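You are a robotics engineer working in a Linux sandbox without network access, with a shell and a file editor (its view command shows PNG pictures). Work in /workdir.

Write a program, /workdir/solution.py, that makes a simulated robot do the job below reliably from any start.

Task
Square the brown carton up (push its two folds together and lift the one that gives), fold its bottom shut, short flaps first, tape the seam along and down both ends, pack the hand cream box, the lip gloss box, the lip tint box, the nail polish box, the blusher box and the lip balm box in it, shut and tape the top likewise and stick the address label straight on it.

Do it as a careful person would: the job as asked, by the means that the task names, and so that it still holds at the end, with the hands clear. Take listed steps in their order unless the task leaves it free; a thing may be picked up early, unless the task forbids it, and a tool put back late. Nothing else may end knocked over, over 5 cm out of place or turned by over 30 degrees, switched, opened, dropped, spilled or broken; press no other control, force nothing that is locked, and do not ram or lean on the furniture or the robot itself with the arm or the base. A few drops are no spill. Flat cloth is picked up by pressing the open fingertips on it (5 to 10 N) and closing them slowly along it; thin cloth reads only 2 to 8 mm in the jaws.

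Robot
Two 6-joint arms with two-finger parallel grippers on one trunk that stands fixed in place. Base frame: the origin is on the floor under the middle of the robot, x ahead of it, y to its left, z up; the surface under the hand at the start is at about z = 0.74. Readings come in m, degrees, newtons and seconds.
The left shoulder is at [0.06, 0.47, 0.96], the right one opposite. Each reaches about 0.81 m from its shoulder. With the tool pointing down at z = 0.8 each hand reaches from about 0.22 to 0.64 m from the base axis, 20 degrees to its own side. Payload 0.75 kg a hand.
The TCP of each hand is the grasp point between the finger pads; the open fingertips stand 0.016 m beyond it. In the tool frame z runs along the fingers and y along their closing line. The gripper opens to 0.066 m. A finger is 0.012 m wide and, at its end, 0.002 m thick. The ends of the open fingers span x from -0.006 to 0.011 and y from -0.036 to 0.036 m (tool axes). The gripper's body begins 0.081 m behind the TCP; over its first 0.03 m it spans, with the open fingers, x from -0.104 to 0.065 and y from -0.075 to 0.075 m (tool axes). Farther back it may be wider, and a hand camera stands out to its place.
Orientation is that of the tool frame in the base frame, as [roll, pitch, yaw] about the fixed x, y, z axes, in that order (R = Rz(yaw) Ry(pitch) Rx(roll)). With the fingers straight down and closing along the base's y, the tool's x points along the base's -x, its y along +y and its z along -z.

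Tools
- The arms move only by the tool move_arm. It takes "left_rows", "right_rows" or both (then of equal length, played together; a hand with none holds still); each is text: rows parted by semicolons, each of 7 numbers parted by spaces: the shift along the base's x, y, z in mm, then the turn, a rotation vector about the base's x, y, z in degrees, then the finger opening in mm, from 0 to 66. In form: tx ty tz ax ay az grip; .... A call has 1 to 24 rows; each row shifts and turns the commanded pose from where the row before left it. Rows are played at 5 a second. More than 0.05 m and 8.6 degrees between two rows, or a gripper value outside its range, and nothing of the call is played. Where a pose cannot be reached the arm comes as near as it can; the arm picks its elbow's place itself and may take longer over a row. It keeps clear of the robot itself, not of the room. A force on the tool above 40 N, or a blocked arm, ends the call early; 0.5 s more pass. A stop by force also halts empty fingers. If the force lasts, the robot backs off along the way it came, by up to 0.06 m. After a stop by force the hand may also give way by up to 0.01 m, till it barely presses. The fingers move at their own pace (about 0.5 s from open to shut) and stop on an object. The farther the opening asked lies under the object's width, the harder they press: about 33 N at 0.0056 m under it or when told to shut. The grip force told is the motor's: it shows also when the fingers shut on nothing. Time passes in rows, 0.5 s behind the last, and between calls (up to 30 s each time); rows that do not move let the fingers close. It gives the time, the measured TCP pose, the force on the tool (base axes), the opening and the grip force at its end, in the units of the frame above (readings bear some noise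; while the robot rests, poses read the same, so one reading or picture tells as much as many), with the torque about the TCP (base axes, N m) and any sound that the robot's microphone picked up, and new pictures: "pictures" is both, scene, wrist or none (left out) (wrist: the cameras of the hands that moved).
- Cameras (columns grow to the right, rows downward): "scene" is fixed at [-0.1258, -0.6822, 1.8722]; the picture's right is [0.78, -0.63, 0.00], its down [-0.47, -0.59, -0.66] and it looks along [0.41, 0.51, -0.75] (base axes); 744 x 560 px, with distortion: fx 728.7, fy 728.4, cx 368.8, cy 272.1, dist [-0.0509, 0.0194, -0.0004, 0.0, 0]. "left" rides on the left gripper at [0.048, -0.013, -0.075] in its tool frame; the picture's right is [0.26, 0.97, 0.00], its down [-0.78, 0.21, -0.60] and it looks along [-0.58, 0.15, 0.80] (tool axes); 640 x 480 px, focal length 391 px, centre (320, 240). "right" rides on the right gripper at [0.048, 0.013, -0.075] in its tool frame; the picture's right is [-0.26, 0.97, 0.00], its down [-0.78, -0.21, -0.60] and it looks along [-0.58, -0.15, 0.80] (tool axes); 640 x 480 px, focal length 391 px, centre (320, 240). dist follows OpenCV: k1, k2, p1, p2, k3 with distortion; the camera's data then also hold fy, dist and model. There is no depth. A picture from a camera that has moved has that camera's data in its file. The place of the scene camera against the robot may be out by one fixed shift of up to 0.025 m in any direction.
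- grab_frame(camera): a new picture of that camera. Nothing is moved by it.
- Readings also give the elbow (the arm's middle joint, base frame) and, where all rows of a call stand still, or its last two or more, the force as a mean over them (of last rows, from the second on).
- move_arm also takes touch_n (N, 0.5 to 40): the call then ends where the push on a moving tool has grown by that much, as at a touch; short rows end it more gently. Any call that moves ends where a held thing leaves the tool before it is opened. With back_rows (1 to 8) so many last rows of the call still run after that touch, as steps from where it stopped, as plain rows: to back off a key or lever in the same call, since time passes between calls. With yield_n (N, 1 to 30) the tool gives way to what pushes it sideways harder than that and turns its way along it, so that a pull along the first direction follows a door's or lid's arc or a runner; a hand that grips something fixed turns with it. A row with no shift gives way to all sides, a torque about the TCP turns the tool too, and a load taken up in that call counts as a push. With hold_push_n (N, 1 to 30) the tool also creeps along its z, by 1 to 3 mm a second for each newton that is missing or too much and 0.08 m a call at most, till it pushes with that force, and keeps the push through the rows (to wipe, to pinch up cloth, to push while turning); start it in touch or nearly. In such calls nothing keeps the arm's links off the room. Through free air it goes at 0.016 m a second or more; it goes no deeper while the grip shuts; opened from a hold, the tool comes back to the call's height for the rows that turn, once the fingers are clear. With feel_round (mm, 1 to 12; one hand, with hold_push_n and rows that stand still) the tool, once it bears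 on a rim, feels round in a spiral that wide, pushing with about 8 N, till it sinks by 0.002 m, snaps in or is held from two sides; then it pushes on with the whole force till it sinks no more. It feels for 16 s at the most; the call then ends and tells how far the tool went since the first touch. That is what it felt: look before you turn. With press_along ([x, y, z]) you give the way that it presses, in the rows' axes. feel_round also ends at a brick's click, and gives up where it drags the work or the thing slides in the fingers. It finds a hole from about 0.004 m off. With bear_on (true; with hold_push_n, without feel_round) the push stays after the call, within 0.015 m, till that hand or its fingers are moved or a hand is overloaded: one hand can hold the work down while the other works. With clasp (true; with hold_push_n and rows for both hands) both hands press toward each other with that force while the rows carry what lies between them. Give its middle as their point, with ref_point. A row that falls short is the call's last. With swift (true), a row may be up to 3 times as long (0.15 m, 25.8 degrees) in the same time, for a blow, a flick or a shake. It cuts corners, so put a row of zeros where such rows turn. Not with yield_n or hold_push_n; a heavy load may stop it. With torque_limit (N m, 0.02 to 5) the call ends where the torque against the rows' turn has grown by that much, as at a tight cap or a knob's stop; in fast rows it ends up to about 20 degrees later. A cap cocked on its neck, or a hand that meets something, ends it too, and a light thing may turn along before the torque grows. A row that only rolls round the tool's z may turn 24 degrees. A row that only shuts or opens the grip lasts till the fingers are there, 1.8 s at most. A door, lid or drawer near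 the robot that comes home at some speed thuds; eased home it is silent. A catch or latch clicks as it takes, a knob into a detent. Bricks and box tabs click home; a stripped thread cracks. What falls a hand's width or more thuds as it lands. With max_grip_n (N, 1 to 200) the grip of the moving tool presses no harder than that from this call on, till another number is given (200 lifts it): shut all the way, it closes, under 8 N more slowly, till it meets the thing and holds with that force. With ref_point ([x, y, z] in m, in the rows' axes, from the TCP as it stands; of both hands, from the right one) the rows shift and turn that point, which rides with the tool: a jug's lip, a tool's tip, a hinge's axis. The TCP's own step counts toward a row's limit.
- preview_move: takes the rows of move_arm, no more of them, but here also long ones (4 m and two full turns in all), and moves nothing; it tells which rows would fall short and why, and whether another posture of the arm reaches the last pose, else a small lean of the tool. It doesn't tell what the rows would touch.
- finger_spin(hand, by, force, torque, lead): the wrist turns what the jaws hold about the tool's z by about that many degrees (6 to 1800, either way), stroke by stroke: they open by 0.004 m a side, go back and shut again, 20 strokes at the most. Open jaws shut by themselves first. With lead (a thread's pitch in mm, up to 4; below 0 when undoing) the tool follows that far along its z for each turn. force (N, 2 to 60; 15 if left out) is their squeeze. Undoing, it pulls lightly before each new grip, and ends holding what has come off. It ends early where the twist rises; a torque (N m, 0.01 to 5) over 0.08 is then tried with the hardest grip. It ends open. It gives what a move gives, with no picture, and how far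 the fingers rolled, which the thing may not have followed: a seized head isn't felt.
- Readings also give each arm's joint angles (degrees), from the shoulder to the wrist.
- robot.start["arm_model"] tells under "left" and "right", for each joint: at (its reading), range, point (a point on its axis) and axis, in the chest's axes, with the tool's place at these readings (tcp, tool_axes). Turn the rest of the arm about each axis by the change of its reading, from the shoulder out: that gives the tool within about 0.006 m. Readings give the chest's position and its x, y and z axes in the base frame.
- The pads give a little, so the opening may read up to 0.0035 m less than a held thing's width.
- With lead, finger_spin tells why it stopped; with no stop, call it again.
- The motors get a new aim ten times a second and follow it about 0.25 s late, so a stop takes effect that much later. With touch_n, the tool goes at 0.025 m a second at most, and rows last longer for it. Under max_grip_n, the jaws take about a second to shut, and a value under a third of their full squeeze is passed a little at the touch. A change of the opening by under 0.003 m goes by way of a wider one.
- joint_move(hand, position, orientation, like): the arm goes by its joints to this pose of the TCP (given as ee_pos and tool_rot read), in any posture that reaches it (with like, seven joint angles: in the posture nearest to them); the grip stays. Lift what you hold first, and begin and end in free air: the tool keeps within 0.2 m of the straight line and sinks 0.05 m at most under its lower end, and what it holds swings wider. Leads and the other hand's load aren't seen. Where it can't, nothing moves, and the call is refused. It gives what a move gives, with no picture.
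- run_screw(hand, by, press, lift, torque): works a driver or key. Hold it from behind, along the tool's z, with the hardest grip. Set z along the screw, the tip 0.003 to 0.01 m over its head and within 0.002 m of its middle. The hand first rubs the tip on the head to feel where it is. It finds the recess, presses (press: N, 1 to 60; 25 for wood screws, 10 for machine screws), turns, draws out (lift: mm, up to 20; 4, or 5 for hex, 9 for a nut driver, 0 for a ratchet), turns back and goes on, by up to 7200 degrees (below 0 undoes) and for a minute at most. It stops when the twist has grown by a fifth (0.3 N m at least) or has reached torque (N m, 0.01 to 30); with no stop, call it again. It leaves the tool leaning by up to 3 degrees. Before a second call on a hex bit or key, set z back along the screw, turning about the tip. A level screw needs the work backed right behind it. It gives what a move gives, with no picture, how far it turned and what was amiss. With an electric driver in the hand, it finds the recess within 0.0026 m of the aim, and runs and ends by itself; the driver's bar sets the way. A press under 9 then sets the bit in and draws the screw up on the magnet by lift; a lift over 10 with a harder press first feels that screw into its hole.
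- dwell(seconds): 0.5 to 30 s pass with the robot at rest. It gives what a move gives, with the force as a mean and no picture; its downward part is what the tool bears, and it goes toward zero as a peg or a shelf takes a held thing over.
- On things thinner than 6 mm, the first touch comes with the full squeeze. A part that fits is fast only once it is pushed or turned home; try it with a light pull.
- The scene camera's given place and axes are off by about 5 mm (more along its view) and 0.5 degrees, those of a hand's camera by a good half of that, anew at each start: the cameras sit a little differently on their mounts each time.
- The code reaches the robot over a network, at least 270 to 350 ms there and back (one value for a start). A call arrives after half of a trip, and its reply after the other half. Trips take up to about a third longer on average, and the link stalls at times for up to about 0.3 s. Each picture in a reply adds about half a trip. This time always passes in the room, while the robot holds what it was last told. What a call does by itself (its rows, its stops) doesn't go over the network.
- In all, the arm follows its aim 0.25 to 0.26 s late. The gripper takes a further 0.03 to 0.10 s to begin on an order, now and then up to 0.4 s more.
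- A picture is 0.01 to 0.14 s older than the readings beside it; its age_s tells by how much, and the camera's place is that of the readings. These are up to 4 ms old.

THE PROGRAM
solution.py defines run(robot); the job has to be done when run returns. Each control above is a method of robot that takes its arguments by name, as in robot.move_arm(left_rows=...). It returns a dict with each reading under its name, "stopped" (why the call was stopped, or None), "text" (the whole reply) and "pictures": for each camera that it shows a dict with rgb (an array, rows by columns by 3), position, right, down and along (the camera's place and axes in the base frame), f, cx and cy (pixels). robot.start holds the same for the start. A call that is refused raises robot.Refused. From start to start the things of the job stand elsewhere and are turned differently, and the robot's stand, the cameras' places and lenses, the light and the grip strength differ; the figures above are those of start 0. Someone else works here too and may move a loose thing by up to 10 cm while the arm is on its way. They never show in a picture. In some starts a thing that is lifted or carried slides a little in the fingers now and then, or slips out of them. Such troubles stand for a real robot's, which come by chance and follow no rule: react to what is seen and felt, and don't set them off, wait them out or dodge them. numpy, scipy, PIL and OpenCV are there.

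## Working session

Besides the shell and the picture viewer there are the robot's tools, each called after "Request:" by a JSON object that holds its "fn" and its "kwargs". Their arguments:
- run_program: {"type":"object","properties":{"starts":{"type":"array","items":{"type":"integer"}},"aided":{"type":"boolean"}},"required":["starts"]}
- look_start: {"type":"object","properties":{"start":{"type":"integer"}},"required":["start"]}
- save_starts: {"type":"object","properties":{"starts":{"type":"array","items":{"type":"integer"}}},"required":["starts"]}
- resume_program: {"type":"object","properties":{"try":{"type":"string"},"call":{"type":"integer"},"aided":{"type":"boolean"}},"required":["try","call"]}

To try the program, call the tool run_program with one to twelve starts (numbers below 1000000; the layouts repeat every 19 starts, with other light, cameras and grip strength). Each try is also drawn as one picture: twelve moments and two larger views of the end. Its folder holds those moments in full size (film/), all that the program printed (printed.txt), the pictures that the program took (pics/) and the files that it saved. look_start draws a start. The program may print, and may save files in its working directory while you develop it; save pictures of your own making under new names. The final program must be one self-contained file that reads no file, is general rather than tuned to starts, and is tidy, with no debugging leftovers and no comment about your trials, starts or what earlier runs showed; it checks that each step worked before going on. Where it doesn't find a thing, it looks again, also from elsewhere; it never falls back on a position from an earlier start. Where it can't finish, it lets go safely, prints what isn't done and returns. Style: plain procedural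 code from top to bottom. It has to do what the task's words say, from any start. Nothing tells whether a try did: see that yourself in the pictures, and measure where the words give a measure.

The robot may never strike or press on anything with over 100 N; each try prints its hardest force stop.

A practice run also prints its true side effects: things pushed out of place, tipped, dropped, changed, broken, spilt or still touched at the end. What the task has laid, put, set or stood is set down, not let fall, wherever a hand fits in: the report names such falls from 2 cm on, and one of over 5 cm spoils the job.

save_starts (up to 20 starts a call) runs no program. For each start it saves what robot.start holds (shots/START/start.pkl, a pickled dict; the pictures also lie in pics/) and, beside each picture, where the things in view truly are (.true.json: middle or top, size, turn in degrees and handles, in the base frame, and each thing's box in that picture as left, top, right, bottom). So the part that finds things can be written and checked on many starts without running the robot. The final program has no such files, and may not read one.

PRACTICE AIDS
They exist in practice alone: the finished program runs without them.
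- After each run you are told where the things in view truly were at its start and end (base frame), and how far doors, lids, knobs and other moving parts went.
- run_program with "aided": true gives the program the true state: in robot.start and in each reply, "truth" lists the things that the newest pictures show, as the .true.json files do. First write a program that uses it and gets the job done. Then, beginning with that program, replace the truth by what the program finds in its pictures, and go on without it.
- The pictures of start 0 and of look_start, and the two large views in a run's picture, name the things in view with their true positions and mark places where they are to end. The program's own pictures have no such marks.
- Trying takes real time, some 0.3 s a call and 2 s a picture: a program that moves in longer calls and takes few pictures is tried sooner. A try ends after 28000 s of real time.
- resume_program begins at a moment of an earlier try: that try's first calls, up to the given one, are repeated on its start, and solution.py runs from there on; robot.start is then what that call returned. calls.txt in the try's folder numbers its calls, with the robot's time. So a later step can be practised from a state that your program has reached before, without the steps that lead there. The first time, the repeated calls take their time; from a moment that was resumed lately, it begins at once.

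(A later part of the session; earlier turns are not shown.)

```bash
cd /workdir/dev; cat a_base.py
```

```text
import cv2
import numpy as np
from scipy.ndimage import map_coordinates
from scipy.spatial.transform import Rotation

TABLE = 0.74
HANDS = ("left", "right")
SIDE = {"left": 1.0, "right": -1.0}
EX, EY, EZ = np.eye(3)
rad, deg, norm = np.radians, np.degrees, np.linalg.norm

# What the program knows at the moment: last reply, commands, calibration, things.
S = {}


class Unfinished(Exception):
    """A step did not work out and cannot be made good."""


# ---------------------------------------------------------------- geometry

def vec(*v):
    return np.array(v, float)


def unit(v):
    return np.asarray(v, float) / norm(v)


def wrap(a):
    return (a + np.pi) % (2 * np.pi) - np.pi


def turn(v):
    return Rotation.from_rotvec(v).as_matrix()


def turn_of(R):
    return Rotation.from_matrix(R).as_rotvec()


def rot_y(a):
    c, s = np.cos(a), np.sin(a)
    return np.array([[c, 0, s], [0, 1, 0], [-s, 0, c]])


def rot_z(a):
    c, s = np.cos(a), np.sin(a)
    return np.array([[c, -s, 0], [s, c, 0], [0, 0, 1]])


def heading(a):
    return vec(np.cos(a), np.sin(a), 0)


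def bearing(v):
    return np.arctan2(v[1], v[0])


def tool(z, x=None, y=None):
    """Tool axes with the fingers along z and either x or y as near as may be to the one given."""
    z = unit(z)
    x = unit(np.cross(y, z)) if x is None else unit(x - z * np.dot(x, z))
    return np.column_stack([x, np.cross(z, x), z])


# ---------------------------------------------------------------- arm model

SHOULDER = {h: vec(0.06, 0.47 * SIDE[h], 0.96) for h in HANDS}
JOINT_SIGN = {"left": vec(-1, 1, 1, -1, 1, -1), "right": np.ones(6)}
LIMITS = rad([[-120, 120], [-80, 64], [30, 165], [-164, 164], [10, 116], [-164, 164]])
UPPER_ARM, FOREARM, HAND = vec(0.0595, 0, 0.3), 0.3, 0.1997
SAG = rad([0, 1.0, 1.15, 4.2, 3.2, 0])
FRICTION = rad([0.12, 0.53, 0.35, 0.17, 0.2, 0.18])
STIFFNESS = vec(65, 400, 340, 70, 130, 10)
TIP = 0.016


def chain(hand, q):
    """TCP, tool axes, and a point on and the direction of each joint's axis."""
    base = rot_z(q[0])
    upper = base @ rot_y(q[1])
    fore = upper @ rot_y(q[2])
    rolled = fore @ rot_z(q[3])
    R = rolled @ rot_y(q[4]) @ rot_z(q[5])
    elbow = SHOULDER[hand] + upper @ UPPER_ARM
    wrist = elbow + FOREARM * fore[:, 2]
    points = np.array([SHOULDER[hand], SHOULDER[hand], elbow, wrist, wrist, wrist])
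    axes = np.array([EZ, base[:, 1], base[:, 1], fore[:, 2], rolled[:, 1], R[:, 2]])
    return wrist + HAND * R[:, 2], R, points, axes


def fk(hand, q):
    return chain(hand, q)[:2]


def solve(hand, p, R, branch=1):
    """Joint angles that put the tool at p, R, whatever their limits, or None beyond the reach."""
    w = p - HAND * R[:, 2] - SHOULDER[hand]
    upper = norm(UPPER_ARM)
    c = (w @ w - upper ** 2 - FOREARM ** 2) / (2 * upper * FOREARM)
    if abs(c) > 1:
        return None
    bend, crook = np.arccos(c), np.arctan2(UPPER_ARM[0], UPPER_ARM[2])
    lift = np.arctan2(norm(w[:2]), w[2]) - crook
    lift -= np.arctan2(FOREARM * np.sin(bend), upper + FOREARM * c)
    M = (rot_z(bearing(w)) @ rot_y(lift + bend + crook)).T @ R
    return vec(bearing(w), lift, bend + crook, np.arctan2(branch * M[1, 2], branch * M[0, 2]),
               branch * np.arccos(np.clip(M[2, 2], -1, 1)), np.arctan2(branch * M[2, 1], -branch * M[2, 0]))


def room_in_joints(q):
    """How far the joints are from their limits, the stretched elbow and the straight wrist."""
    return -1.0 if q is None else min((q - LIMITS[:, 0]).min(), (LIMITS[:, 1] - q).min())


def ik(hand, p, R, slack=0.0):
    q = solve(hand, p, R)
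    return q if room_in_joints(q) > -slack else None


def sag(hand, q):
    """How far each joint hangs beyond its command under the arm's own weight."""
    p, R, points, axes = chain(hand, q)
    masses = ((points[2], 1.0, 2), (points[3], 1.0, 3), (p - 0.1 * R[:, 2], 0.8, 6))
    load = np.zeros(6)
    for at, mass, joints in masses:
        load[:joints] -= mass * np.cross(axes, at - points)[:joints, 2]
    return SAG * load


def give(hand, q, force):
    """How far each joint gives way when the fingertips push with a force."""
    p, R, points, axes = chain(hand, q)
    return np.cross(axes, p + TIP * R[:, 2] - points) @ force / STIFFNESS


def read_pose(hand, reply):
    R = Rotation.from_euler("xyz", reply[hand + "_tool_rot"], degrees=True).as_matrix()
    return np.array(reply[hand + "_ee_pos"], float), R


def read_joints(hand, reply):
    q = rad(np.delete(reply[hand + "_joint angles"], 2)) * JOINT_SIGN[hand]
    finer = solve(hand, *read_pose(hand, reply), 1 if q[4] > 0 else -1)
    return finer if finer is not None and np.abs(finer - q).max() < 0.01 else q


def joints(hand):
    return read_joints(hand, S["reply"]) + S["offset"][hand]


def where(hand):
    """The tool's true pose, by the last reading and the calibration."""
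    return fk(hand, joints(hand))


def aim(hand):
    """The pose the tool was last sent to."""
    return fk(hand, S["q"][hand])


def width(hand):
    return S["reply"][hand + "_width"]


# ---------------------------------------------------------------- motion

def call(name, **arguments):
    """Call a control. Readings that its reply lacks are kept from the one before."""
    S["reply"] = {**S["reply"], "pictures": {}, **getattr(S["robot"], name)(**arguments)}
    return S["reply"]


def command_pose(hand, q):
    """The command that brings the joints to q in spite of offset, sag and friction."""
    drag = np.clip(S["drag"][hand] + (q - S["q"][hand]) / rad(0.25), -1, 1)
    S["drag"][hand], S["q"][hand] = drag, q
    extra = FRICTION * drag + give(hand, q, S["push"][hand]) - sag(hand, q)
    return fk(hand, q - S["offset"][hand] + extra)


def row_text(hand, q, grip):
    (p0, R0), (p1, R1) = S["command"][hand], command_pose(hand, q)
    shift, swing = p1 - p0, turn_of(R1 @ R0.T)
    shift *= min(1, 0.0495 / max(norm(shift), 1e-9))
    swing *= min(1, rad(8.5) / max(norm(swing), 1e-9))
    S["command"][hand], S["grip"][hand] = (p0 + shift, turn(swing) @ R0), grip
    return " ".join("%.3f" % v for v in (*shift * 1000, *deg(swing), grip * 1000))


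def take_stop(hands):
    """After a stop the robot's command is the measured pose."""
    for h in hands:
        S["command"][h], S["q"][h], S["drag"][h] = read_pose(h, S["reply"]), joints(h), np.zeros(6)


def play(tracks, pictures=None, **options):
    """Play a list of (joints, opening) for each hand. False if the robot stopped on the way."""
    count = max(len(t) for t in tracks.values())
    for start in range(0, count, 24):
        span = range(start, min(start + 24, count))
        rows = {h + "_rows": ";".join(row_text(h, *t[min(k, len(t) - 1)]) for k in span)
                for h, t in tracks.items()}
        if pictures and span[-1] == count - 1:
            rows["pictures"] = pictures
        reply = call("move_arm", **rows, **options)
        if reply["stopped"] or "out of reach" in reply["text"]:
            take_stop(tracks)
            return False
    return True


def between(a, b, t):
    return a[0] + (b[0] - a[0]) * t, turn(turn_of(b[1] @ a[1].T) * t) @ a[1]


def rows_needed(a, b, speed):
    angle = deg(norm(turn_of(b[1] @ a[1].T)))
    return int(np.ceil(max(norm(b[0] - a[0]) / (speed * 0.2), angle / min(7.0, speed * 60), 1)))


def track_through(hand, poses, slack=0.0):
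    """Joint angles along the poses, or None if they do not follow each other within the limits."""
    track = []
    for p, R in poses:
        q = ik(hand, p, R, slack)
        if q is None or (track and np.abs(q - track[-1]).max() > 1.0):
            return None
        track.append(q)
    return track


def move(paths, speed=0.1, grip=None, rest=0, **options):
    """Move the hands in step, in straight lines through their lists of poses."""
    last = {h: aim(h) for h in paths}
    poses = {h: [] for h in paths}
    for k in range(max(len(p) for p in paths.values())):
        goal = {h: p[min(k, len(p) - 1)] for h, p in paths.items()}
        count = max(rows_needed(last[h], goal[h], speed) for h in paths)
        for h in paths:
            poses[h] += [between(last[h], goal[h], (i + 1) / count) for i in range(count)]
        last = goal
    tracks = {}
    for h in paths:
        track = track_through(h, [aim(h)] + poses[h] + poses[h][-1:] * rest, rad(5))
        if track is None:
            raise Unfinished("the %s hand cannot reach %s" % (h, np.round(last[h][0], 2)))
        opening = (grip or {}).get(h, S["grip"][h])
        tracks[h] = [(q, opening) for q in track[1:]]
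    return play(tracks, **options)


def go(hand, p, R=None, speed=0.1, grip=None, **options):
    goal = (np.asarray(p, float), aim(hand)[1] if R is None else R)
    return move({hand: [goal]}, speed, None if grip is None else {hand: grip}, **options)


def set_grip(hand, opening, rest=2, **options):
    return play({hand: [(S["q"][hand], opening)] * (1 + rest)}, **options)


def joint_line(hand, q0, q1, step=0.04):
    count = max(1, int(np.abs(q1 - q0).max() / rad(14)))
    for _ in range(60):
        track = [q0 + (q1 - q0) * k / count for k in range(count + 1)]
        poses = [fk(hand, q) for q in track]
        if all(norm(b[0] - a[0]) < step and norm(turn_of(b[1] @ a[1].T)) < rad(7.3)
               for a, b in zip(poses, poses[1:])):
            break
        count += 1 + count // 10
    return track[1:]


def joint_track(hand, stations):
    track = [S["q"][hand]]
    for q in stations:
        track += joint_line(hand, track[-1], q)
    return track[1:]


def swing(goals, grip=None, rest=0, **options):
    """Move the hands by their joints, in straight lines through their lists of postures."""
    tracks = {h: joint_track(h, stations) + stations[-1:] * rest for h, stations in goals.items()}
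    return play({h: [(q, (grip or {}).get(h, S["grip"][h])) for q in t] for h, t in tracks.items()}, **options)


def jump(hand, q):
    """Let the robot find its own way to a posture; this also makes its command known."""
    before = {key: S[key][hand] for key in ("q", "drag")}
    p, R = command_pose(hand, q)
    try:
        call("joint_move", hand=hand, position=p.tolist(),
             orientation=Rotation.from_matrix(R).as_euler("xyz", degrees=True).tolist(),
             like=np.insert(deg(q * JOINT_SIGN[hand]), 2, 0).tolist())
    except S["robot"].Refused:
        S["q"][hand], S["drag"][hand] = before["q"], before["drag"]
        return False
    S["command"][hand] = p, R
    if S["reply"]["stopped"]:
        take_stop([hand])
    return not S["reply"]["stopped"]


def begin(robot):
    S.clear()
    S.update(robot=robot, reply=robot.start, command={}, q={}, drag={},
             grip={h: 0.066 for h in HANDS}, offset={h: np.zeros(6) for h in HANDS},
             push={h: np.zeros(3) for h in HANDS},
             things={}, held={h: np.zeros((0, 4)) for h in HANDS},
             mount={c: np.zeros(6) for c in HANDS + ("scene",)})
    take_stop(HANDS)
```

```bash
cd /workdir/dev; cat c_plan.py g_handle.py
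```

```text
# ---------------------------------------------------------------- keeping clear

# Balls (x, y, z, radius) that cover a finger, and the rest of the hand, in tool axes.
FINGER_BALLS = np.array([[3, 2, 11, 6], [2, 5, -4, 10], [0, 9, -24, 16], [0, 11, -50, 24]]) / 1000
HAND_BALLS = np.array([[0, y, -88, 23] for y in (-58, -29, 0, 29, 58)]
                      + [[55, 0, -83, 21], [30, 0, -92, 20], [-97, 0, -115, 30], [-60, 0, -112, 24],
                         [-8, 0, -125, 34], [-8, 0, -162, 34], [0, 0, -200, 36]]) / 1000
DOWN = tool(-EZ, x=-EX)


def block(centre, yaw, half):
    """An upright box, in the form that boards() gives."""
    return np.array([centre], float), rot_z(yaw).T[None], np.array([half], float)


def joined(boxes):
    return tuple(np.concatenate(part) for part in zip(*boxes))


FURNITURE = joined([block((0.5, 0, TABLE - 0.5), 0, (1, 2, 0.5)), block((-0.3, 0, 0.33), 0, (0.5, 2, 0.5)),
                    (np.array([[0.80, 0, 0.85]]), rot_y(rad(20)).T[None], np.array([[0.12, 0.45, 0.25]]))])


def balls_of(hand, q, opening=None, fingers=True):
    """Balls that cover the arm, the hand and what it holds."""
    p, R, points, _ = chain(hand, q)
    gap = vec(0, (S["grip"][hand] if opening is None else opening) / 2, 0, 0)
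    local = [HAND_BALLS]
    if fingers:
        local += [FINGER_BALLS + gap, (FINGER_BALLS + gap) * (1, -1, 1, 1), S["held"][hand]]
    local = np.vstack(local)
    forearm = np.linspace(points[3], points[2], 7)[1:]
    return np.vstack([np.column_stack([p + local[:, :3] @ R.T, local[:, 3]]),
                      np.column_stack([forearm, np.full(6, 0.036)])])


def surroundings(leave_out=()):
    """Boxes for the furniture and for all things whose place is known."""
    things = dict(S["things"], **({"carton": box_boards(S["box"])} if "box" in S else {}))
    return joined([FURNITURE] + [boxes for name, boxes in things.items() if name not in leave_out])


def gap_to_boxes(balls, boxes):
    centres, axes, halves = boxes
    beyond = np.abs((balls[None, :, :3] - centres[:, None]) @ axes.transpose(0, 2, 1)) - halves[:, None]
    return (norm(np.maximum(beyond, 0), axis=2) + np.minimum(beyond.max(2), 0) - balls[:, 3]).min()


def gap_between(a, b):
    return (norm(a[:, None, :3] - b[None, :, :3], axis=2) - a[:, 3:] - b[:, 3]).min()


def other_hand(hand):
    return HANDS[hand == "left"]


def finer(poses, step=0.03):
    """The poses, with more between them."""
    result = poses[:1]
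    for a, b in zip(poses, poses[1:]):
        count = rows_needed(a, b, step * 5)
        result += [between(a, b, (k + 1) / count) for k in range(count)]
    return result


def merit(paths, opening=None, leave_out=()):
    """How much room the joints and the hands' bodies have along paths; below 0 they won't do."""
    boxes, worst, swept = surroundings(leave_out), np.inf, {}
    for h, path in paths.items():
        track = track_through(h, finer(path))
        if track is None:
            return -1.0
        worst = min(worst, 0.1 * min(room_in_joints(q) for q in track),
                    *(gap_to_boxes(balls_of(h, q, fingers=False), boxes) for q in track))
        swept[h] = [balls_of(h, ik(h, *pose), opening) for pose in path]
    if len(paths) == 2:
        worst = min(worst, *(gap_between(a, b) for a, b in zip(swept["left"], swept["right"])))
    return worst


def best_of(candidates, enough=0.02, **options):
    """Of several sets of paths, the first with enough room, or else the one with the most."""
    best = (0.0, None)
    for paths in candidates:
        best = max(best, (merit(paths, **options), paths), key=lambda item: item[0])
        if best[0] >= enough:
            break
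    if best[1] is None:
        raise Unfinished("the hands have no room for their next move")
    return best[1]


def way_to(hand, goal, beside, opening, margin=0.02):
    """Postures to go through to reach a goal, clear of the things and of the other arm's balls."""
    boxes, start = surroundings(), S["q"][hand]

    def gap(q):
        balls = balls_of(hand, q, opening)
        return min(gap_to_boxes(balls, boxes), gap_between(balls, beside))

    def length(a, b):
        return np.abs((b - a) * (0.6, 0.5, 0.4, 0.2, 0.22, 0.13)).sum()

    def free(a, b):
        for t in np.linspace(0, 1, int(length(a, b) / 0.025) + 3)[1:-1]:
            q = a + (b - a) * t
            if gap(q) < min(margin, *(g - 0.002 + 0.1 * length(q, end) for end, g in ends)):
                return False
        return True

    ends = [(start, gap(start)), (goal, gap(goal))]
    if free(start, goal):
        return [goal]
    random = np.random.default_rng(0)
    spread = vec(0.3, 0.25, 0.25, 0.3, 0.3, 0.3)
    tucked = rad([0, -25, -5, 0, 0, 0])
    for spread in (0.3 * spread, 0.7 * spread, 1.5 * spread):
        near = [[np.clip(end + tucked * random.uniform(0, 1.5) + spread * random.normal(size=6), *LIMITS.T)
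                 for _ in range(25)] for end in (start, goal, (start + goal) / 2)]
        ways = [[q] for q in sum(near, [])] + [[a, b] for a, b in zip(near[0], near[1])]
        ways.sort(key=lambda way: sum(map(length, [start] + way, way + [goal])))
        for way in ways:
            if all(gap(q) > margin for q in way) and all(map(free, [start] + way, way + [goal])):
                return way + [goal]
    return None


def travel(goals, grip=None, **options):
    """Take one hand or both to postures through free air."""
    grip = {h: (grip or {}).get(h, S["grip"][h]) for h in goals}
    wide = {h: max(S["grip"][h], grip.get(h, 0)) for h in HANDS}
    for order in (list(goals), list(goals)[::-1]):
        at, ways = dict(S["q"]), {}
        for h in order:
            o = other_hand(h)
            ways[h], at[h] = way_to(h, goals[h], balls_of(o, at[o], wide[o]), wide[h]), goals[h]
        if all(way is not None for way in ways.values()):
            break
    else:
        raise Unfinished("there is no free way for the hands")
    together = [ways]
    if len(ways) == 2:
        tracks = [joint_track(h, ways[h]) for h in HANDS]
        if any(gap_between(*(balls_of(h, t[min(k, len(t) - 1)], wide[h]) for h, t in zip(HANDS, tracks))) < 0.015
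               for k in range(max(map(len, tracks)))):
            together = [{h: ways[h]} for h in order]
    for part in together:
        if not swing(part, grip, **options):
            raise Unfinished("a hand was stopped on its way")


def enter(paths, grip=None, **options):
    """Take the hands to the first poses of their paths."""
    travel({h: ik(h, *path[0]) for h, path in paths.items()}, grip, **options)


def parked(hand):
    return ik(hand, vec(0.30, 0.50 * SIDE[hand], 1.06), DOWN)


def park(*hands):
    travel({h: parked(h) for h in hands})


def look(hand, eye, target):
    """A picture of the target by a hand's camera, from as near to eye as the arm has room."""
    boxes, o = surroundings(), other_hand(hand)
    beside = balls_of(o, S["q"][o])
    for back in (0, 0.03, 0.06, 0.1, 0.15):
        place = eye + back * unit(SHOULDER[hand] + 0.15 * EZ - eye)
        options = []
        for roll in rad(np.arange(0, 360, 20)):
            axes = tool(target - place, y=heading(bearing(place - SHOULDER[hand])) + 0.5 * EZ) @ rot_z(roll)
            R = axes @ turn(-0.15 * EX) @ CAMERA_AXES[hand].T
            q = ik(hand, place - R @ CAMERA_AT[hand], R)
            if q is not None:
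                balls = balls_of(hand, q, 0.066)
                if min(gap_to_boxes(balls, boxes), gap_between(balls, beside)) > 0.025:
                    options.append((np.abs(q - S["q"][hand]).sum() + abs(q[3]), q))
        if options:
            travel({hand: min(options, key=lambda item: item[0])[1]}, {hand: 0.066}, rest=2, pictures="wrist")
            return snap(hand)
    return None


# ---------------------------------------------------------------- moving the carton with both hands

OUTER = vec(LONG / 2 + BOARD, DEEP / 2, SHORT / 2 + BOARD)


def box_boards(box):
    """The twelve boards of a carton given by its middle, axes, shear and flap angles."""
    up = vec(np.cos(box["shear"]), 0, np.sin(box["shear"]))
    return boards(box["at"] - box["R"] @ up * SHORT / 2, box["R"], box["shear"], box["flaps"])


def box_corners(box):
    centres, axes, halves = box_boards(box)
    signs = np.array([[a, b, c] for a in (-1, 1) for b in (-1, 1) for c in (-1, 1)])
    return (centres[:, None] + np.einsum("si,bi,bij->bsj", signs, halves, axes)).reshape(-1, 3)


def tip_pose(point, R, local=(0.003, 0, TIP)):
    """The tool pose that has a point of the fingertips at the given place."""
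    return point - R @ np.array(local), R


def wall_touch(point, normal, lean, angle):
    """Fingertips on a wall, with the hand leaning from the wall's normal toward a direction along it."""
    z = -(normal * np.cos(angle) + lean * np.sin(angle))
    return tip_pose(point, tool(z, x=-lean), (-0.002, 0, TIP))


def carried(pose, before, after):
    """A pose that moves along with the carton."""
    R = after["R"] @ before["R"].T
    return after["at"] + R @ (pose[0] - before["at"]), R @ pose[1]


def shifted(pose, by):
    return pose[0] + by, pose[1]


def clasp_paths(box, stations, touches, normals):
    """Each hand's way to the carton, along with it, and off it again."""
    paths = {}
    for h in HANDS:
        way = [shifted(touches[h], 0.03 * normals[h] + 0.02 * EZ), touches[h]]
        way += [carried(touches[h], box, s) for s in stations]
        paths[h] = way + [carried(shifted(touches[h], 0.03 * normals[h]), box, stations[-1])]
    return paths


def clasp_along(box, stations, paths, normals, opening, force=5.0):
    """Clasp the carton between the fingertips of both hands and take it through some poses."""
    enter(paths, {h: opening for h in HANDS})
    move({h: paths[h][1:2] for h in HANDS}, 0.05)
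    for k, station in enumerate([box] + stations):
        S["push"] = {h: -force * station["R"] @ box["R"].T @ normals[h] for h in HANDS}
        move({h: [paths[h][k + 1]] for h in HANDS}, 0.1, rest=0 if k else 2)
        sh('left'); sh('right'); truth_box()
    S["push"] = {h: np.zeros(3) for h in HANDS}
    move({h: paths[h][-1:] for h in HANDS}, 0.05)
    S["box"] = stations[-1]


def tumble(axis, place, rise):
    """Turn the carton a quarter over, far side down, about an axis of it that points to the left."""
    box = S["box"]
    half = np.abs(axis @ box["R"]) @ OUTER
    normals = {h: axis * SIDE[h] for h in HANDS}
    stations = []
    for share, gap in ((0, 0.02), (0.25, 0.02), (0.5, 0.02), (0.75, 0.02), (1, 0.02), (1, 0.0)):
        R = rot_z(share * wrap(np.pi / 2 - bearing(axis))) @ turn(axis * share * np.pi / 2) @ box["R"]
        station = dict(box, R=R, at=box["at"] + share * (place - box["at"]))
        station["at"] = station["at"] + EZ * (TABLE + gap - box_corners(station)[:, 2].min())
        stations.append(station)
    paths = {}
    for h in HANDS:
        point = box["at"] + normals[h] * half + rise
        leans = [np.cross(EZ, axis) * np.cos(a) + EZ * np.sin(a) for a in rad([40, 50, 30, 60, 20, 70])]
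        touches = [wall_touch(point, normals[h], lean, rad(a)) for a in (40, 34, 28) for lean in leans]
        paths.update(best_of(({h: clasp_paths(box, stations, dict.fromkeys(HANDS, t), normals)[h]} for t in touches),
                             leave_out=("carton",)))
    clasp_along(box, stations, paths, normals, 0.05)


def hinge(box, flap):
    """A flap's hinge: its middle, and the directions along it, along the open flap and into the carton."""
    centres, axes, _ = box_boards(dict(box, flaps=np.zeros(8)))
    along, out, inward = axes[4 + flap]
    return centres[4 + flap] - out * FLAP / 2, along, out, inward


def resting(box, gap=0.0):
    """The carton raised or lowered until its lowest corner is a gap above the table."""
    return dict(box, at=box["at"] + EZ * (TABLE + gap - box_corners(box)[:, 2].min()))


def stand_up(place, yaw):
    """Pinch the uppermost flap that faces the robot and stand the lying carton on its other end."""
    box = S["box"]
    flap = max(range(8), key=lambda k: hinge(box, k)[0][2] - hinge(box, k)[2][0])
    middle, along, out, inward = hinge(box, flap)
    axis = unit(np.cross(out, EZ))
    stations = []
    for share, gap in ((0.1, 0.003), (0.4, 0.006), (0.7, 0.01), (1, 0.015), (1, -0.003)):
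        R = rot_z(share * wrap(yaw - bearing(axis))) @ turn(axis * share * np.pi / 2) @ box["R"]
        stations.append(resting(dict(box, R=R, at=box["at"] + share * (place - box["at"])), gap))
    candidates = []
    for skew in rad([20, -20, 35, -35, 5, -5, 48, -48]):
        for h in sorted(HANDS, key=lambda h: -SIDE[h] * (middle[1] - 0.02)):
            for flip in (1, -1):
                R = tool(along * np.sin(skew) - out * np.cos(skew), y=flip * inward)
                grasp = tip_pose(middle + out * (FLAP - 0.024), R)
                way = [shifted(grasp, -0.045 * R[:, 2]), grasp] + [carried(grasp, box, s) for s in stations]
                candidates.append({h: way + [shifted(way[-1], -0.045 * way[-1][1][:, 2])]})
    paths = best_of(candidates, leave_out=("carton",))
    (h, path), = paths.items()
    travel({h: ik(h, *path[0]), other_hand(h): parked(other_hand(h))}, {h: 0.04})
    move({h: path[1:2]}, 0.06)
    set_grip(h, 0)
    sh(h); truth_box()
    for pose in path[2:-1]:
        move({h: [pose]}, 0.1); pics('scene'); sh(h); truth_box()
    set_grip(h, 0.05)
    move({h: path[-1:]}, 0.06)
    S["box"] = resting(stations[-1])


def upper_flaps(box):
    """The short and the long flaps at the end of the carton that is up."""
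    first = 0 if box["R"][2, 1] < 0 else 4
    return (first + 1, first + 3), (first, first + 2)


def on_flap(box, flap, angle, radius):
    """A point on the outer face of a flap folded by an angle."""
    middle, _, out, inward = hinge(box, flap)
    c, s = np.cos(angle), np.sin(angle)
    return middle + radius * (out * c + inward * s) + BOARD / 2 * (out * s - inward * c)


def fold_short_flaps():
    """Push both short flaps in at once, and on past their place, so that they stay shut."""
    box = S["box"]
    flaps = dict(zip(HANDS, sorted(upper_flaps(box)[0], key=lambda k: -hinge(box, k)[0][1])))
    steps = ((-25, 0.055), (0, 0.055), (25, 0.054), (45, 0.052), (65, 0.049), (90, 0.044), (110, 0.04), (125, 0.038),
             (140, 0.036))
    paths = {}
    for h, flap in flaps.items():
        inward = hinge(box, flap)[3]
        R = tool(inward * np.sin(rad(30)) - EZ * np.cos(rad(30)), x=-inward)
        paths[h] = [tip_pose(on_flap(box, flap, rad(a), r), R, (-0.002 + 0.01 * np.clip(a - 40, 0, 50) / 50, 0, TIP))
                    for a, r in steps]
    say(merit(paths, 0.0, ("carton",)))
    enter(paths, {h: 0.0 for h in HANDS})
    for k in range(1, len(steps)):
        move({h: [paths[h][k]] for h in HANDS}, 0.05); sh('left'); sh('right'); truth_box()
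    pics('scene')
    move({h: [shifted(paths[h][-1], -0.13 * paths[h][-1][1][:, 2])] for h in HANDS}, 0.06, pictures='both'); truth_box()
```

```bash
cd /workdir/dev; cat b_vision.py e_survey.py
```

```text
# ---------------------------------------------------------------- cameras

CAMERA_AT = {h: vec(0.0483, -0.0128 * SIDE[h], -0.075) for h in HANDS}
CAMERA_AXES = {h: tool(vec(-0.577, 0.153 * SIDE[h], 0.802), x=vec(0.256 * SIDE[h], 0.967, 0)) for h in HANDS}
FINGER_CORNERS = np.array([[0.008, -0.0337, TIP], [0.008, 0.0337, TIP]])


def shot_of(name, reply):
    """A picture with what is needed to tell later where its camera truly was."""
    picture = reply["pictures"][name]
    u, _, v = np.linalg.svd(np.column_stack([picture[k] for k in ("right", "down", "along")]))
    rgb = np.asarray(picture["rgb"])
    logs = np.log(cv2.GaussianBlur(rgb.astype(np.float32), (0, 0), 0.9) + 2)
    shot = {"name": name, "rgb": rgb, "at": np.array(picture["position"], float), "axes": u @ v,
            "f": vec(picture["f"], picture.get("fy", picture["f"])), "centre": vec(picture["cx"], picture["cy"]),
            "dist": np.array(picture.get("dist", np.zeros(5)), float), "light": logs.mean(2),
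            "red": logs[..., 0] - 1.3 * logs[..., 1] + 0.3 * logs[..., 2], "warm": logs[..., 0] - logs[..., 2],
            "q": {h: read_joints(h, reply) for h in HANDS}, "width": {h: reply[h + "_width"] for h in HANDS}}
    return shot


def snap(name):
    last = S["reply"]
    return shot_of(name, last if name in (last.get("pictures") or {}) else call("grab_frame", camera=name))


def camera(shot, offset=None, mount=None):
    """The true place and axes of a picture's camera, with its lens."""
    name = shot["name"]
    mount = S["mount"][name] if mount is None else mount
    if name == "scene":
        at, axes = shot["at"] + mount[:3], turn(mount[3:]) @ shot["axes"]
    else:
        p0, R0 = fk(name, shot["q"][name])
        p1, R1 = fk(name, shot["q"][name] + (S["offset"][name] if offset is None else offset))
        at = p1 + R1 @ (R0.T @ (shot["at"] - p0) + mount[:3])
        axes = R1 @ turn(mount[3:]) @ R0.T @ shot["axes"]
    return {"at": at, "axes": axes, "f": shot["f"], "centre": shot["centre"], "dist": shot["dist"]}


def project(cam, points):
    d = (np.asarray(points) - cam["at"]) @ cam["axes"]
    xy = d[..., :2] / np.maximum(d[..., 2:], 1e-3)
    r2 = np.minimum((xy ** 2).sum(-1, keepdims=True), 1.5)
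    return cam["centre"] + cam["f"] * xy * (1 + cam["dist"][0] * r2 + cam["dist"][1] * r2 ** 2)


def on_level(cam, pixels, z):
    """Where the rays through these pixels meet the level plane at height z."""
    xy = (np.asarray(pixels, float) - cam["centre"]) / cam["f"]
    xy = xy / (1 + cam["dist"][0] * (xy ** 2).sum(-1, keepdims=True))
    rays = np.concatenate([xy, np.ones_like(xy[..., :1])], -1) @ cam["axes"].T
    return cam["at"] + rays * (z - cam["at"][2]) / rays[..., 2:]


def sample(image, pixels, outside=np.nan):
    return map_coordinates(image, [pixels[..., 1], pixels[..., 0]], order=1, cval=outside, output=np.float32)


def view_pose(hand, eye, target, roll=0.0):
    """Tool pose that has the camera at eye and the target in the clear part of its picture."""
    along = unit(target - eye)
    outward = heading(bearing(eye - SHOULDER[hand]) + roll)
    R = tool(along, y=outward + 0.5 * EZ) @ turn(-0.13 * EX) @ CAMERA_AXES[hand].T
    return eye - R @ CAMERA_AT[hand], R


def dark_mask(shot):
    """Pixels that show the robot, the floor or other large dark and colourless things."""
    if "dark" not in shot:
        level = np.percentile(shot["light"], 85)
        dark = (shot["light"] < level - 1.5) | ((shot["light"] < level - 0.75) & (shot["warm"] < 0.33))
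        size = 5 if shot["name"] == "scene" else 11
        dark = cv2.morphologyEx(dark.astype(np.uint8), cv2.MORPH_OPEN, np.ones((size, size)))
        shot["dark"] = cv2.dilate(dark, np.ones((5, 5))).astype(np.float32)
    return shot["dark"]


def least_squares(residuals, x, sigma, x0=None, steps=4):
    """Gauss-Newton with a Cauchy loss on the residuals and a normal prior around x0."""
    x0 = x.copy() if x0 is None else x0
    free = np.nonzero(sigma > 0)[0]
    for _ in range(steps):
        r = residuals(x)
        J = np.column_stack([(residuals(x + np.eye(len(x))[k] * 1e-5) - r) / 1e-5 for k in free])
        w = 1 / (1 + r ** 2)
        H = J.T @ (J * w[:, None]) + np.diag(sigma[free] ** -2.0)
        x = x.copy()
        x[free] -= np.linalg.solve(H, J.T @ (w * r) + (x - x0)[free] / sigma[free] ** 2)
    return x


# ---------------------------------------------------------------- the carton as twelve boards

LONG, SHORT, DEEP, FLAP, BOARD = 0.2, 0.14, 0.096, 0.072, 0.003
FLAT = rad(2.4)


def boards(p, R, shear, flaps):
    """Centres, axes and half sizes of the four walls, the bottom flaps and the top flaps.

    p is the middle of the inner face of the front wall. In R, x runs along that wall to the
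    fold that gives, y from bottom to top and z into the carton. Each four go front, right,
    back, left; a flap's angle is 0 in line with its wall and 90 degrees when shut."""
    up = vec(np.cos(shear), 0, np.sin(shear))
    corner = [-LONG / 2 * EX, LONG / 2 * EX, LONG / 2 * EX + SHORT * up, -LONG / 2 * EX + SHORT * up]
    centres, axes, halves = np.zeros((12, 3)), np.zeros((12, 3, 3)), np.zeros((12, 3))
    for k, along in enumerate((EX, up, -EX, -up)):
        inward = vec(-along[2], 0, along[0])
        length, hinge = ((LONG, DEEP / 2), (SHORT, DEEP / 2 - 0.0035))[k % 2]
        centres[k] = corner[k] + along * length / 2 - inward * BOARD / 2
        axes[k], halves[k] = (along, EY, inward), (length / 2, DEEP / 2, BOARD / 2)
        for n, end in ((k + 4, -EY), (k + 8, EY)):
            c, s = np.cos(flaps[n - 4]), np.sin(flaps[n - 4])
            out = end * c + inward * s
            centres[n] = centres[k] + end * hinge + out * FLAP / 2
            axes[n], halves[n] = (along, out, inward * c - end * s), (length / 2 - BOARD, FLAP / 2, BOARD / 2)
    return p + centres @ R.T, axes @ R.T, halves


def flat_carton(x, y, yaw):
    return boards(vec(x, y, TABLE + BOARD), rot_z(yaw), FLAT, np.zeros(8))


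def first_hit(boxes, eye, points):
    """How far along the way from eye to each point (1 is the point) a box is first met."""
    centres, axes, halves = boxes
    start = np.einsum("bij,bj->bi", axes, eye - centres)[:, None]
    way = (points - eye) @ axes.transpose(0, 2, 1) + 1e-12
    a, b = (-halves[:, None] - start) / way, (halves[:, None] - start) / way
    enter, leave = np.minimum(a, b).max(2), np.maximum(a, b).min(2)
    return np.where((enter < leave) & (leave > 0), enter, np.inf).min(0)


def edge_samples(halves, spacing):
    """Points on the edges of boxes, in each box's own axes: box, point, direction."""
    rows = []
    for k, half in enumerate(halves):
        for i in range(3):
            count = int(2 * half[i] / spacing)
            for a in (-1, 1):
                for b in (-1, 1):
                    for t in (np.arange(count) + 0.5) / max(count, 1) * 2 - 1:
                        rows.append([k, *np.roll([t, a, b], i) * half, i])
    rows = np.array(rows)
    return rows[:, 0].astype(int), rows[:, 1:4], rows[:, 4].astype(int)


def on_boxes(boxes, index, local):
    return boxes[0][index] + np.einsum("ni,nij->nj", local, boxes[1][index])


def outline(boxes, cam, spacing=0.009):
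    """Edge points that lie on the boxes' outline in a picture, with the outward normals there."""
    index, local, axis = edge_samples(boxes[2], spacing)
    points = on_boxes(boxes, index, local)
    out = np.cross(points - cam["at"], boxes[1][index, axis])
    out /= norm(out, axis=1)[:, None] + 1e-12
    free = [np.isinf(first_hit(boxes, cam["at"], points + out * d)) for d in (2e-4, -2e-4)]
    out[free[1]] *= -1
    keep = (free[0] ^ free[1]) & np.isinf(first_hit(boxes, cam["at"], points + out * 0.004))
    keep &= (points - cam["at"]) @ cam["axes"][:, 2] > 0.03
    return index[keep], local[keep], points[keep], boxes[1][index, axis][keep], out[keep]


def profiles(images, cam, points, along, out, reach):
    """Pixels of edge points, unit normals there, and each image sampled along those normals."""
    pixels = project(cam, points)
    t = project(cam, points + along * 1e-4) - pixels
    t /= norm(t, axis=1)[:, None] + 1e-12
    n = t[:, ::-1] * (1, -1)
    n *= np.where(((project(cam, points + out * 1e-4) - pixels) * n).sum(1) < 0, -1, 1)[:, None]
    steps = np.arange(-reach - 3, reach + 4)
    grid = (pixels[:, None, None] + n[:, None, None] * steps[None, :, None, None]
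            + t[:, None, None] * np.array([-3, -1, 1, 3])[None, None, :, None])
    return pixels, n, [sample(image, grid).mean(2) for image in images]


def peaks(score):
    """Sub-pixel place (from the middle) and height of the highest value in each row."""
    score = np.nan_to_num(score)
    rows, k = np.arange(len(score)), np.clip(score.argmax(1), 1, score.shape[1] - 2)
    a, b, c = score[rows, k - 1], score[rows, k], score[rows, k + 1]
    return k + np.clip((a - c) / np.minimum(2 * (a - 2 * b + c), -1e-9), -0.5, 0.5) - score.shape[1] // 2, b


def fall(values):
    """How much the values drop across each place of their rows, three places in from the ends."""
    return (values[:, 1:-5] + values[:, 2:-4] - values[:, 4:-2] - values[:, 5:-1]) / 2


def flat_matches(shot, cam, boxes, reach):
    """Points of the flat carton's outline and slits, and the lines in the picture they lie on."""
    index, local, points, along, out = outline(boxes, cam)
    own = np.nanmedian(sample(shot["red"], project(cam, on_boxes(boxes, index, local * 0.5))))
    red = np.clip(shot["red"], own - 0.05, own + 0.015)
    pixels, n, (red, dark) = profiles((red, dark_mask(shot)), cam, points, along, out, reach)
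    shift, height = peaks(fall(red) * (dark[:, :-6] + dark[:, 6:] == 0))
    good = height > 0.009
    slit_index = np.repeat([6, 10], 10)
    slit_local = np.tile(np.linspace([0.1, -0.028, 0], [0.1, 0.028, 0], 10), (2, 1))
    axes = boxes[1][slit_index]
    slit_pixels, m, (light,) = profiles((shot["light"],), cam, on_boxes(boxes, slit_index, slit_local),
                                        axes[:, 1], axes[:, 0], reach + 2)
    slit_shift, depth = peaks(np.minimum(light[:, :-10], light[:, 10:]) - light[:, 5:-5])
    deep = depth > 0.12
    normals = np.vstack([n[good], m[deep]])
    found = np.vstack([(pixels + n * shift[:, None])[good], (slit_pixels + m * slit_shift[:, None])[deep]])
    return (np.concatenate([index[good], slit_index[deep]]), np.vstack([local[good], slit_local[deep]]),
            normals, (found * normals).sum(1))


def misfit(cam, boxes, match):
    index, local, normals, offsets = match
    return (project(cam, on_boxes(boxes, index, local)) * normals).sum(1) - offsets


# ---------------------------------------------------------------- finding the flat carton, calibrating

def table_map(shot, cam, z, cell=0.004):
    """Grid of points over the table, and their pixels in a picture."""
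    x, y = np.meshgrid(np.arange(0.08, 0.84, cell), np.arange(-0.5, 0.56, cell), indexing="ij")
    points = np.stack([x, y, np.full_like(x, z)], -1)
    pixels = project(cam, points)
    pixels[(points - cam["at"]) @ cam["axes"][:, 2] < 0.03] = -9
    return points, pixels


def search_flat(shot, cam, near=None):
    """Best place (x, y, yaw) of the flat carton in one picture, and how well it fits."""
    points, pixels = table_map(shot, cam, TABLE + 0.009)
    red, warm, light = (sample(shot[k], pixels) for k in ("red", "warm", "light"))
    seen = sample(dark_mask(shot), pixels, 1.0) == 0
    brown = seen & (np.nan_to_num(warm) > 0.6 * np.nanmedian(warm[seen]))
    level = np.median(red[brown])
    red = np.where(seen, np.clip(red, level - 0.06, level + 0.06), np.nan)
    steps = [np.nan_to_num(np.clip(np.roll(red, -1, k) - np.roll(red, 1, k), -0.03, 0.03)) / 0.03 for k in (0, 1)]
    inner = cv2.erode(brown.astype(np.uint8), np.ones((3, 3))) > 0
    groove = cv2.morphologyEx(np.nan_to_num(light), cv2.MORPH_BLACKHAT, np.ones((5, 5))) * inner
    layers = [cv2.GaussianBlur(v.astype(np.float32), (0, 0), 1.2)
              for v in (*steps, np.clip(groove / 0.3, 0, 1), seen & ~brown)]
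    u, v = np.meshgrid(*[np.arange(-56, 57) * 0.004] * 2, indexing="ij")
    best = (-np.inf, None)
    for yaw in rad(np.arange(0, 360, 3)) if near is None else near[2] + rad(np.arange(-9, 10, 1.5)):
        a, b = u * np.cos(yaw) + v * np.sin(yaw), v * np.cos(yaw) - u * np.sin(yaw)
        inside = np.clip(np.minimum(0.168 - abs(a), 0.119 - abs(b)) / 0.004 + 0.5, 0, 1)
        slit = np.clip(1 - abs(a + 0.03) / 0.004, 0, 1) * (abs(b) > 0.048) * (abs(b) < 0.116)
        kernels = (*np.gradient(inside), 2 * slit, -0.1 * inside)
        score = sum(cv2.filter2D(m, -1, k.astype(np.float32), borderType=cv2.BORDER_CONSTANT)
                    for m, k in zip(layers, kernels))
        if near is not None:
            score -= 999 * (norm(points - vec(*near[:2], TABLE) - 0.07 * heading(near[2]), axis=-1) > 0.06)
        k = np.unravel_index(score.argmax(), score.shape)
        if score[k] > best[0]:
            best = (score[k], vec(*(points[k] - 0.07 * heading(yaw))[:2], wrap(yaw)))
    return best[1], best[0]


def match_flat_alone(shot, near):
    """Match the flat carton in one picture whose camera may be a few degrees off."""
    cam = camera(shot)
    boxes = flat_carton(*search_flat(shot, cam, near)[0])
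    x, middle = np.zeros(6), boxes[0].mean(0)

    def shifted(x):
        return dict(cam, at=middle + turn(x[3:]) @ (cam["at"] - middle) + x[:3], axes=turn(x[3:]) @ cam["axes"])

    for reach in (12, 8, 5, 3):
        match = flat_matches(shot, shifted(x), boxes, reach)
        x = least_squares(lambda x: misfit(shifted(x), boxes, match) / (reach / 4), x,
                          vec(0.006, 0.006, 0.006, 0.03, 0.03, 0.03), np.zeros(6), 2)
    return match


def finger_corners(hand, shots):
    """Pixels of the two open fingertips' upper corners; the fingers are dark in all pictures."""
    light = np.max([s["light"] for s in shots], 0)
    cam, (p, R) = camera(shots[0]), fk(hand, shots[0]["q"][hand] + S["offset"][hand])
    corners = []
    for guess, side in zip(project(cam, p + FINGER_CORNERS @ R.T).astype(int), (1, -1)):
        patch = np.exp(light[guess[1] - 40:guess[1] + 40, guess[0] - 40:guess[0] + 40])
        rows, columns = np.nonzero(patch < np.mean(np.percentile(patch, [5, 60])))
        k = np.argmax(columns * side * (1.0 if side == SIDE[hand] else 0.3) - rows)
        corners.append(guess - 40 + (columns[k], rows[k]))
    return np.array(corners, float)


def calibrate(shots, place):
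    """Joint offsets, camera mounts and the flat carton's place, from several pictures of it."""
    matches = [match_flat_alone(s, place) for s in shots]
    own = {h: [s for s in shots if s["name"] == h] for h in HANDS}
    corners = {h: finger_corners(h, own[h]) for h in HANDS}
    arm = [*rad([1.3, 0.4, 0.4, 2.8, 1.5, 2.8]), *[0.003] * 3, *[0.005] * 3]
    sigma = vec(*arm, *arm, *[0.015] * 3, *[0.009] * 3, 1, 1, 1)
    x0 = vec(*np.zeros(30), *place)

    def parts(x):
        return {"left": (x[:6], x[6:12]), "right": (x[12:18], x[18:24]), "scene": (None, x[24:30])}

    def residuals(x, scale):
        boxes, part = flat_carton(*x[30:]), parts(x)
        r = [misfit(camera(s, *part[s["name"]]), boxes, m) / scale for s, m in zip(shots, matches)]
        for h in HANDS:
            p, R = fk(h, own[h][0]["q"][h] + part[h][0])
            seen = project(camera(own[h][0], *part[h]), p + FINGER_CORNERS @ R.T)
            r.append(np.tile((seen - corners[h]).ravel() / (2 * scale), 12))
        return np.concatenate(r)

    x = x0
    for scale in (20, 8, 3):
        x = least_squares(lambda x: residuals(x, scale), x, sigma, x0, 2)
    for reach in (5, 3):
        matches = [flat_matches(s, camera(s, *parts(x)[s["name"]]), flat_carton(*x[30:]), reach) for s in shots]
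        x = least_squares(lambda x: residuals(x, 1.5), x, sigma, x0, 2)
    fits = [np.sum(abs(misfit(camera(s, *parts(x)[s["name"]]), flat_carton(*x[30:]), m)) < 1.5)
            for s, m in zip(shots, matches)]
    return parts(x), x[30:], fits


# ---------------------------------------------------------------- first look

def hand_points(p, R):
    """A few points on the outside of the gripper and its cameras."""
    local = [(0, 0.036, TIP), (0, -0.036, TIP), (0.065, 0, -0.08), (-0.104, 0, -0.085), (-0.1, 0, -0.125),
             (0.025, 0.075, -0.08), (0.025, -0.075, -0.08), (-0.025, 0.075, -0.08), (-0.025, -0.075, -0.08)]
    return p + np.array(local) @ R.T


def clear_above(hand, q0, q1, floor):
    """Whether the gripper keeps above a height, and off the card, on a way by the joints."""
    points = np.vstack([hand_points(*fk(hand, q0 + (q1 - q0) * t)) for t in np.linspace(0, 1, 12)])
    return points[:, 2].min() > floor and np.all(points[:, 0] < 0.60 + 0.4 * np.minimum(points[:, 2] - TABLE, 0.3))


def view_posture(hand, eye, target, roll, near, floor=0.87):
    """A posture that looks at the target from eye, or from a place nearer to the shoulder."""
    for back in np.arange(0, 0.21, 0.03):
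        place = eye - back * heading(bearing(eye - SHOULDER[hand]))
        for share in (1, 0.6, 0.2):
            q = ik(hand, *view_pose(hand, place, target, roll * share))
            if q is not None and q[4] > 0.3 and abs(q[3]) < 1.5 and q[2] > 0.65 and clear_above(hand, q, q, floor):
                return q
    return None


def survey():
    """Find the flat carton and calibrate both arms and all cameras on it."""
    for h in HANDS:
        if not jump(h, parked(h)):
            raise Unfinished("the %s arm does not move" % h)
    scene = snap("scene")
    place, _ = search_flat(scene, camera(scene))
    middle = vec(*place[:2], TABLE) + 0.07 * heading(place[2])
    shots = [scene]
    for h, other in (HANDS, HANDS[::-1]):
        s = SIDE[h]
        views = (((-0.04, 0.22 * s, 0.29), 0), ((0.02, 0.12 * s, 0.28), -70 * s), ((-0.08, 0.10 * s, 0.27), 20 * s),
                 ((-0.16, 0.02 * s, 0.28), 90 * s), ((-0.19, 0.12 * s, 0.25), 0))
        for shift, roll in views:
            q = view_posture(h, middle + shift, middle, rad(roll), S["q"][h])
            if q is not None and clear_above(h, S["q"][h], q, 0.85):
                swing({h: [q]}, rest=2, pictures="wrist")
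                shots.append(snap(h))
        swing({h: [parked(h)]})
    parts, place, fits = calibrate(shots, place)
    for name, (offset, mount) in parts.items():
        S["mount"][name] = mount
        if name in HANDS:
            S["offset"][name] = offset
            S["q"][name] = S["q"][name] + offset
    S["flat"] = place
    print("carton at", place, deg(place[2]), fits)
```

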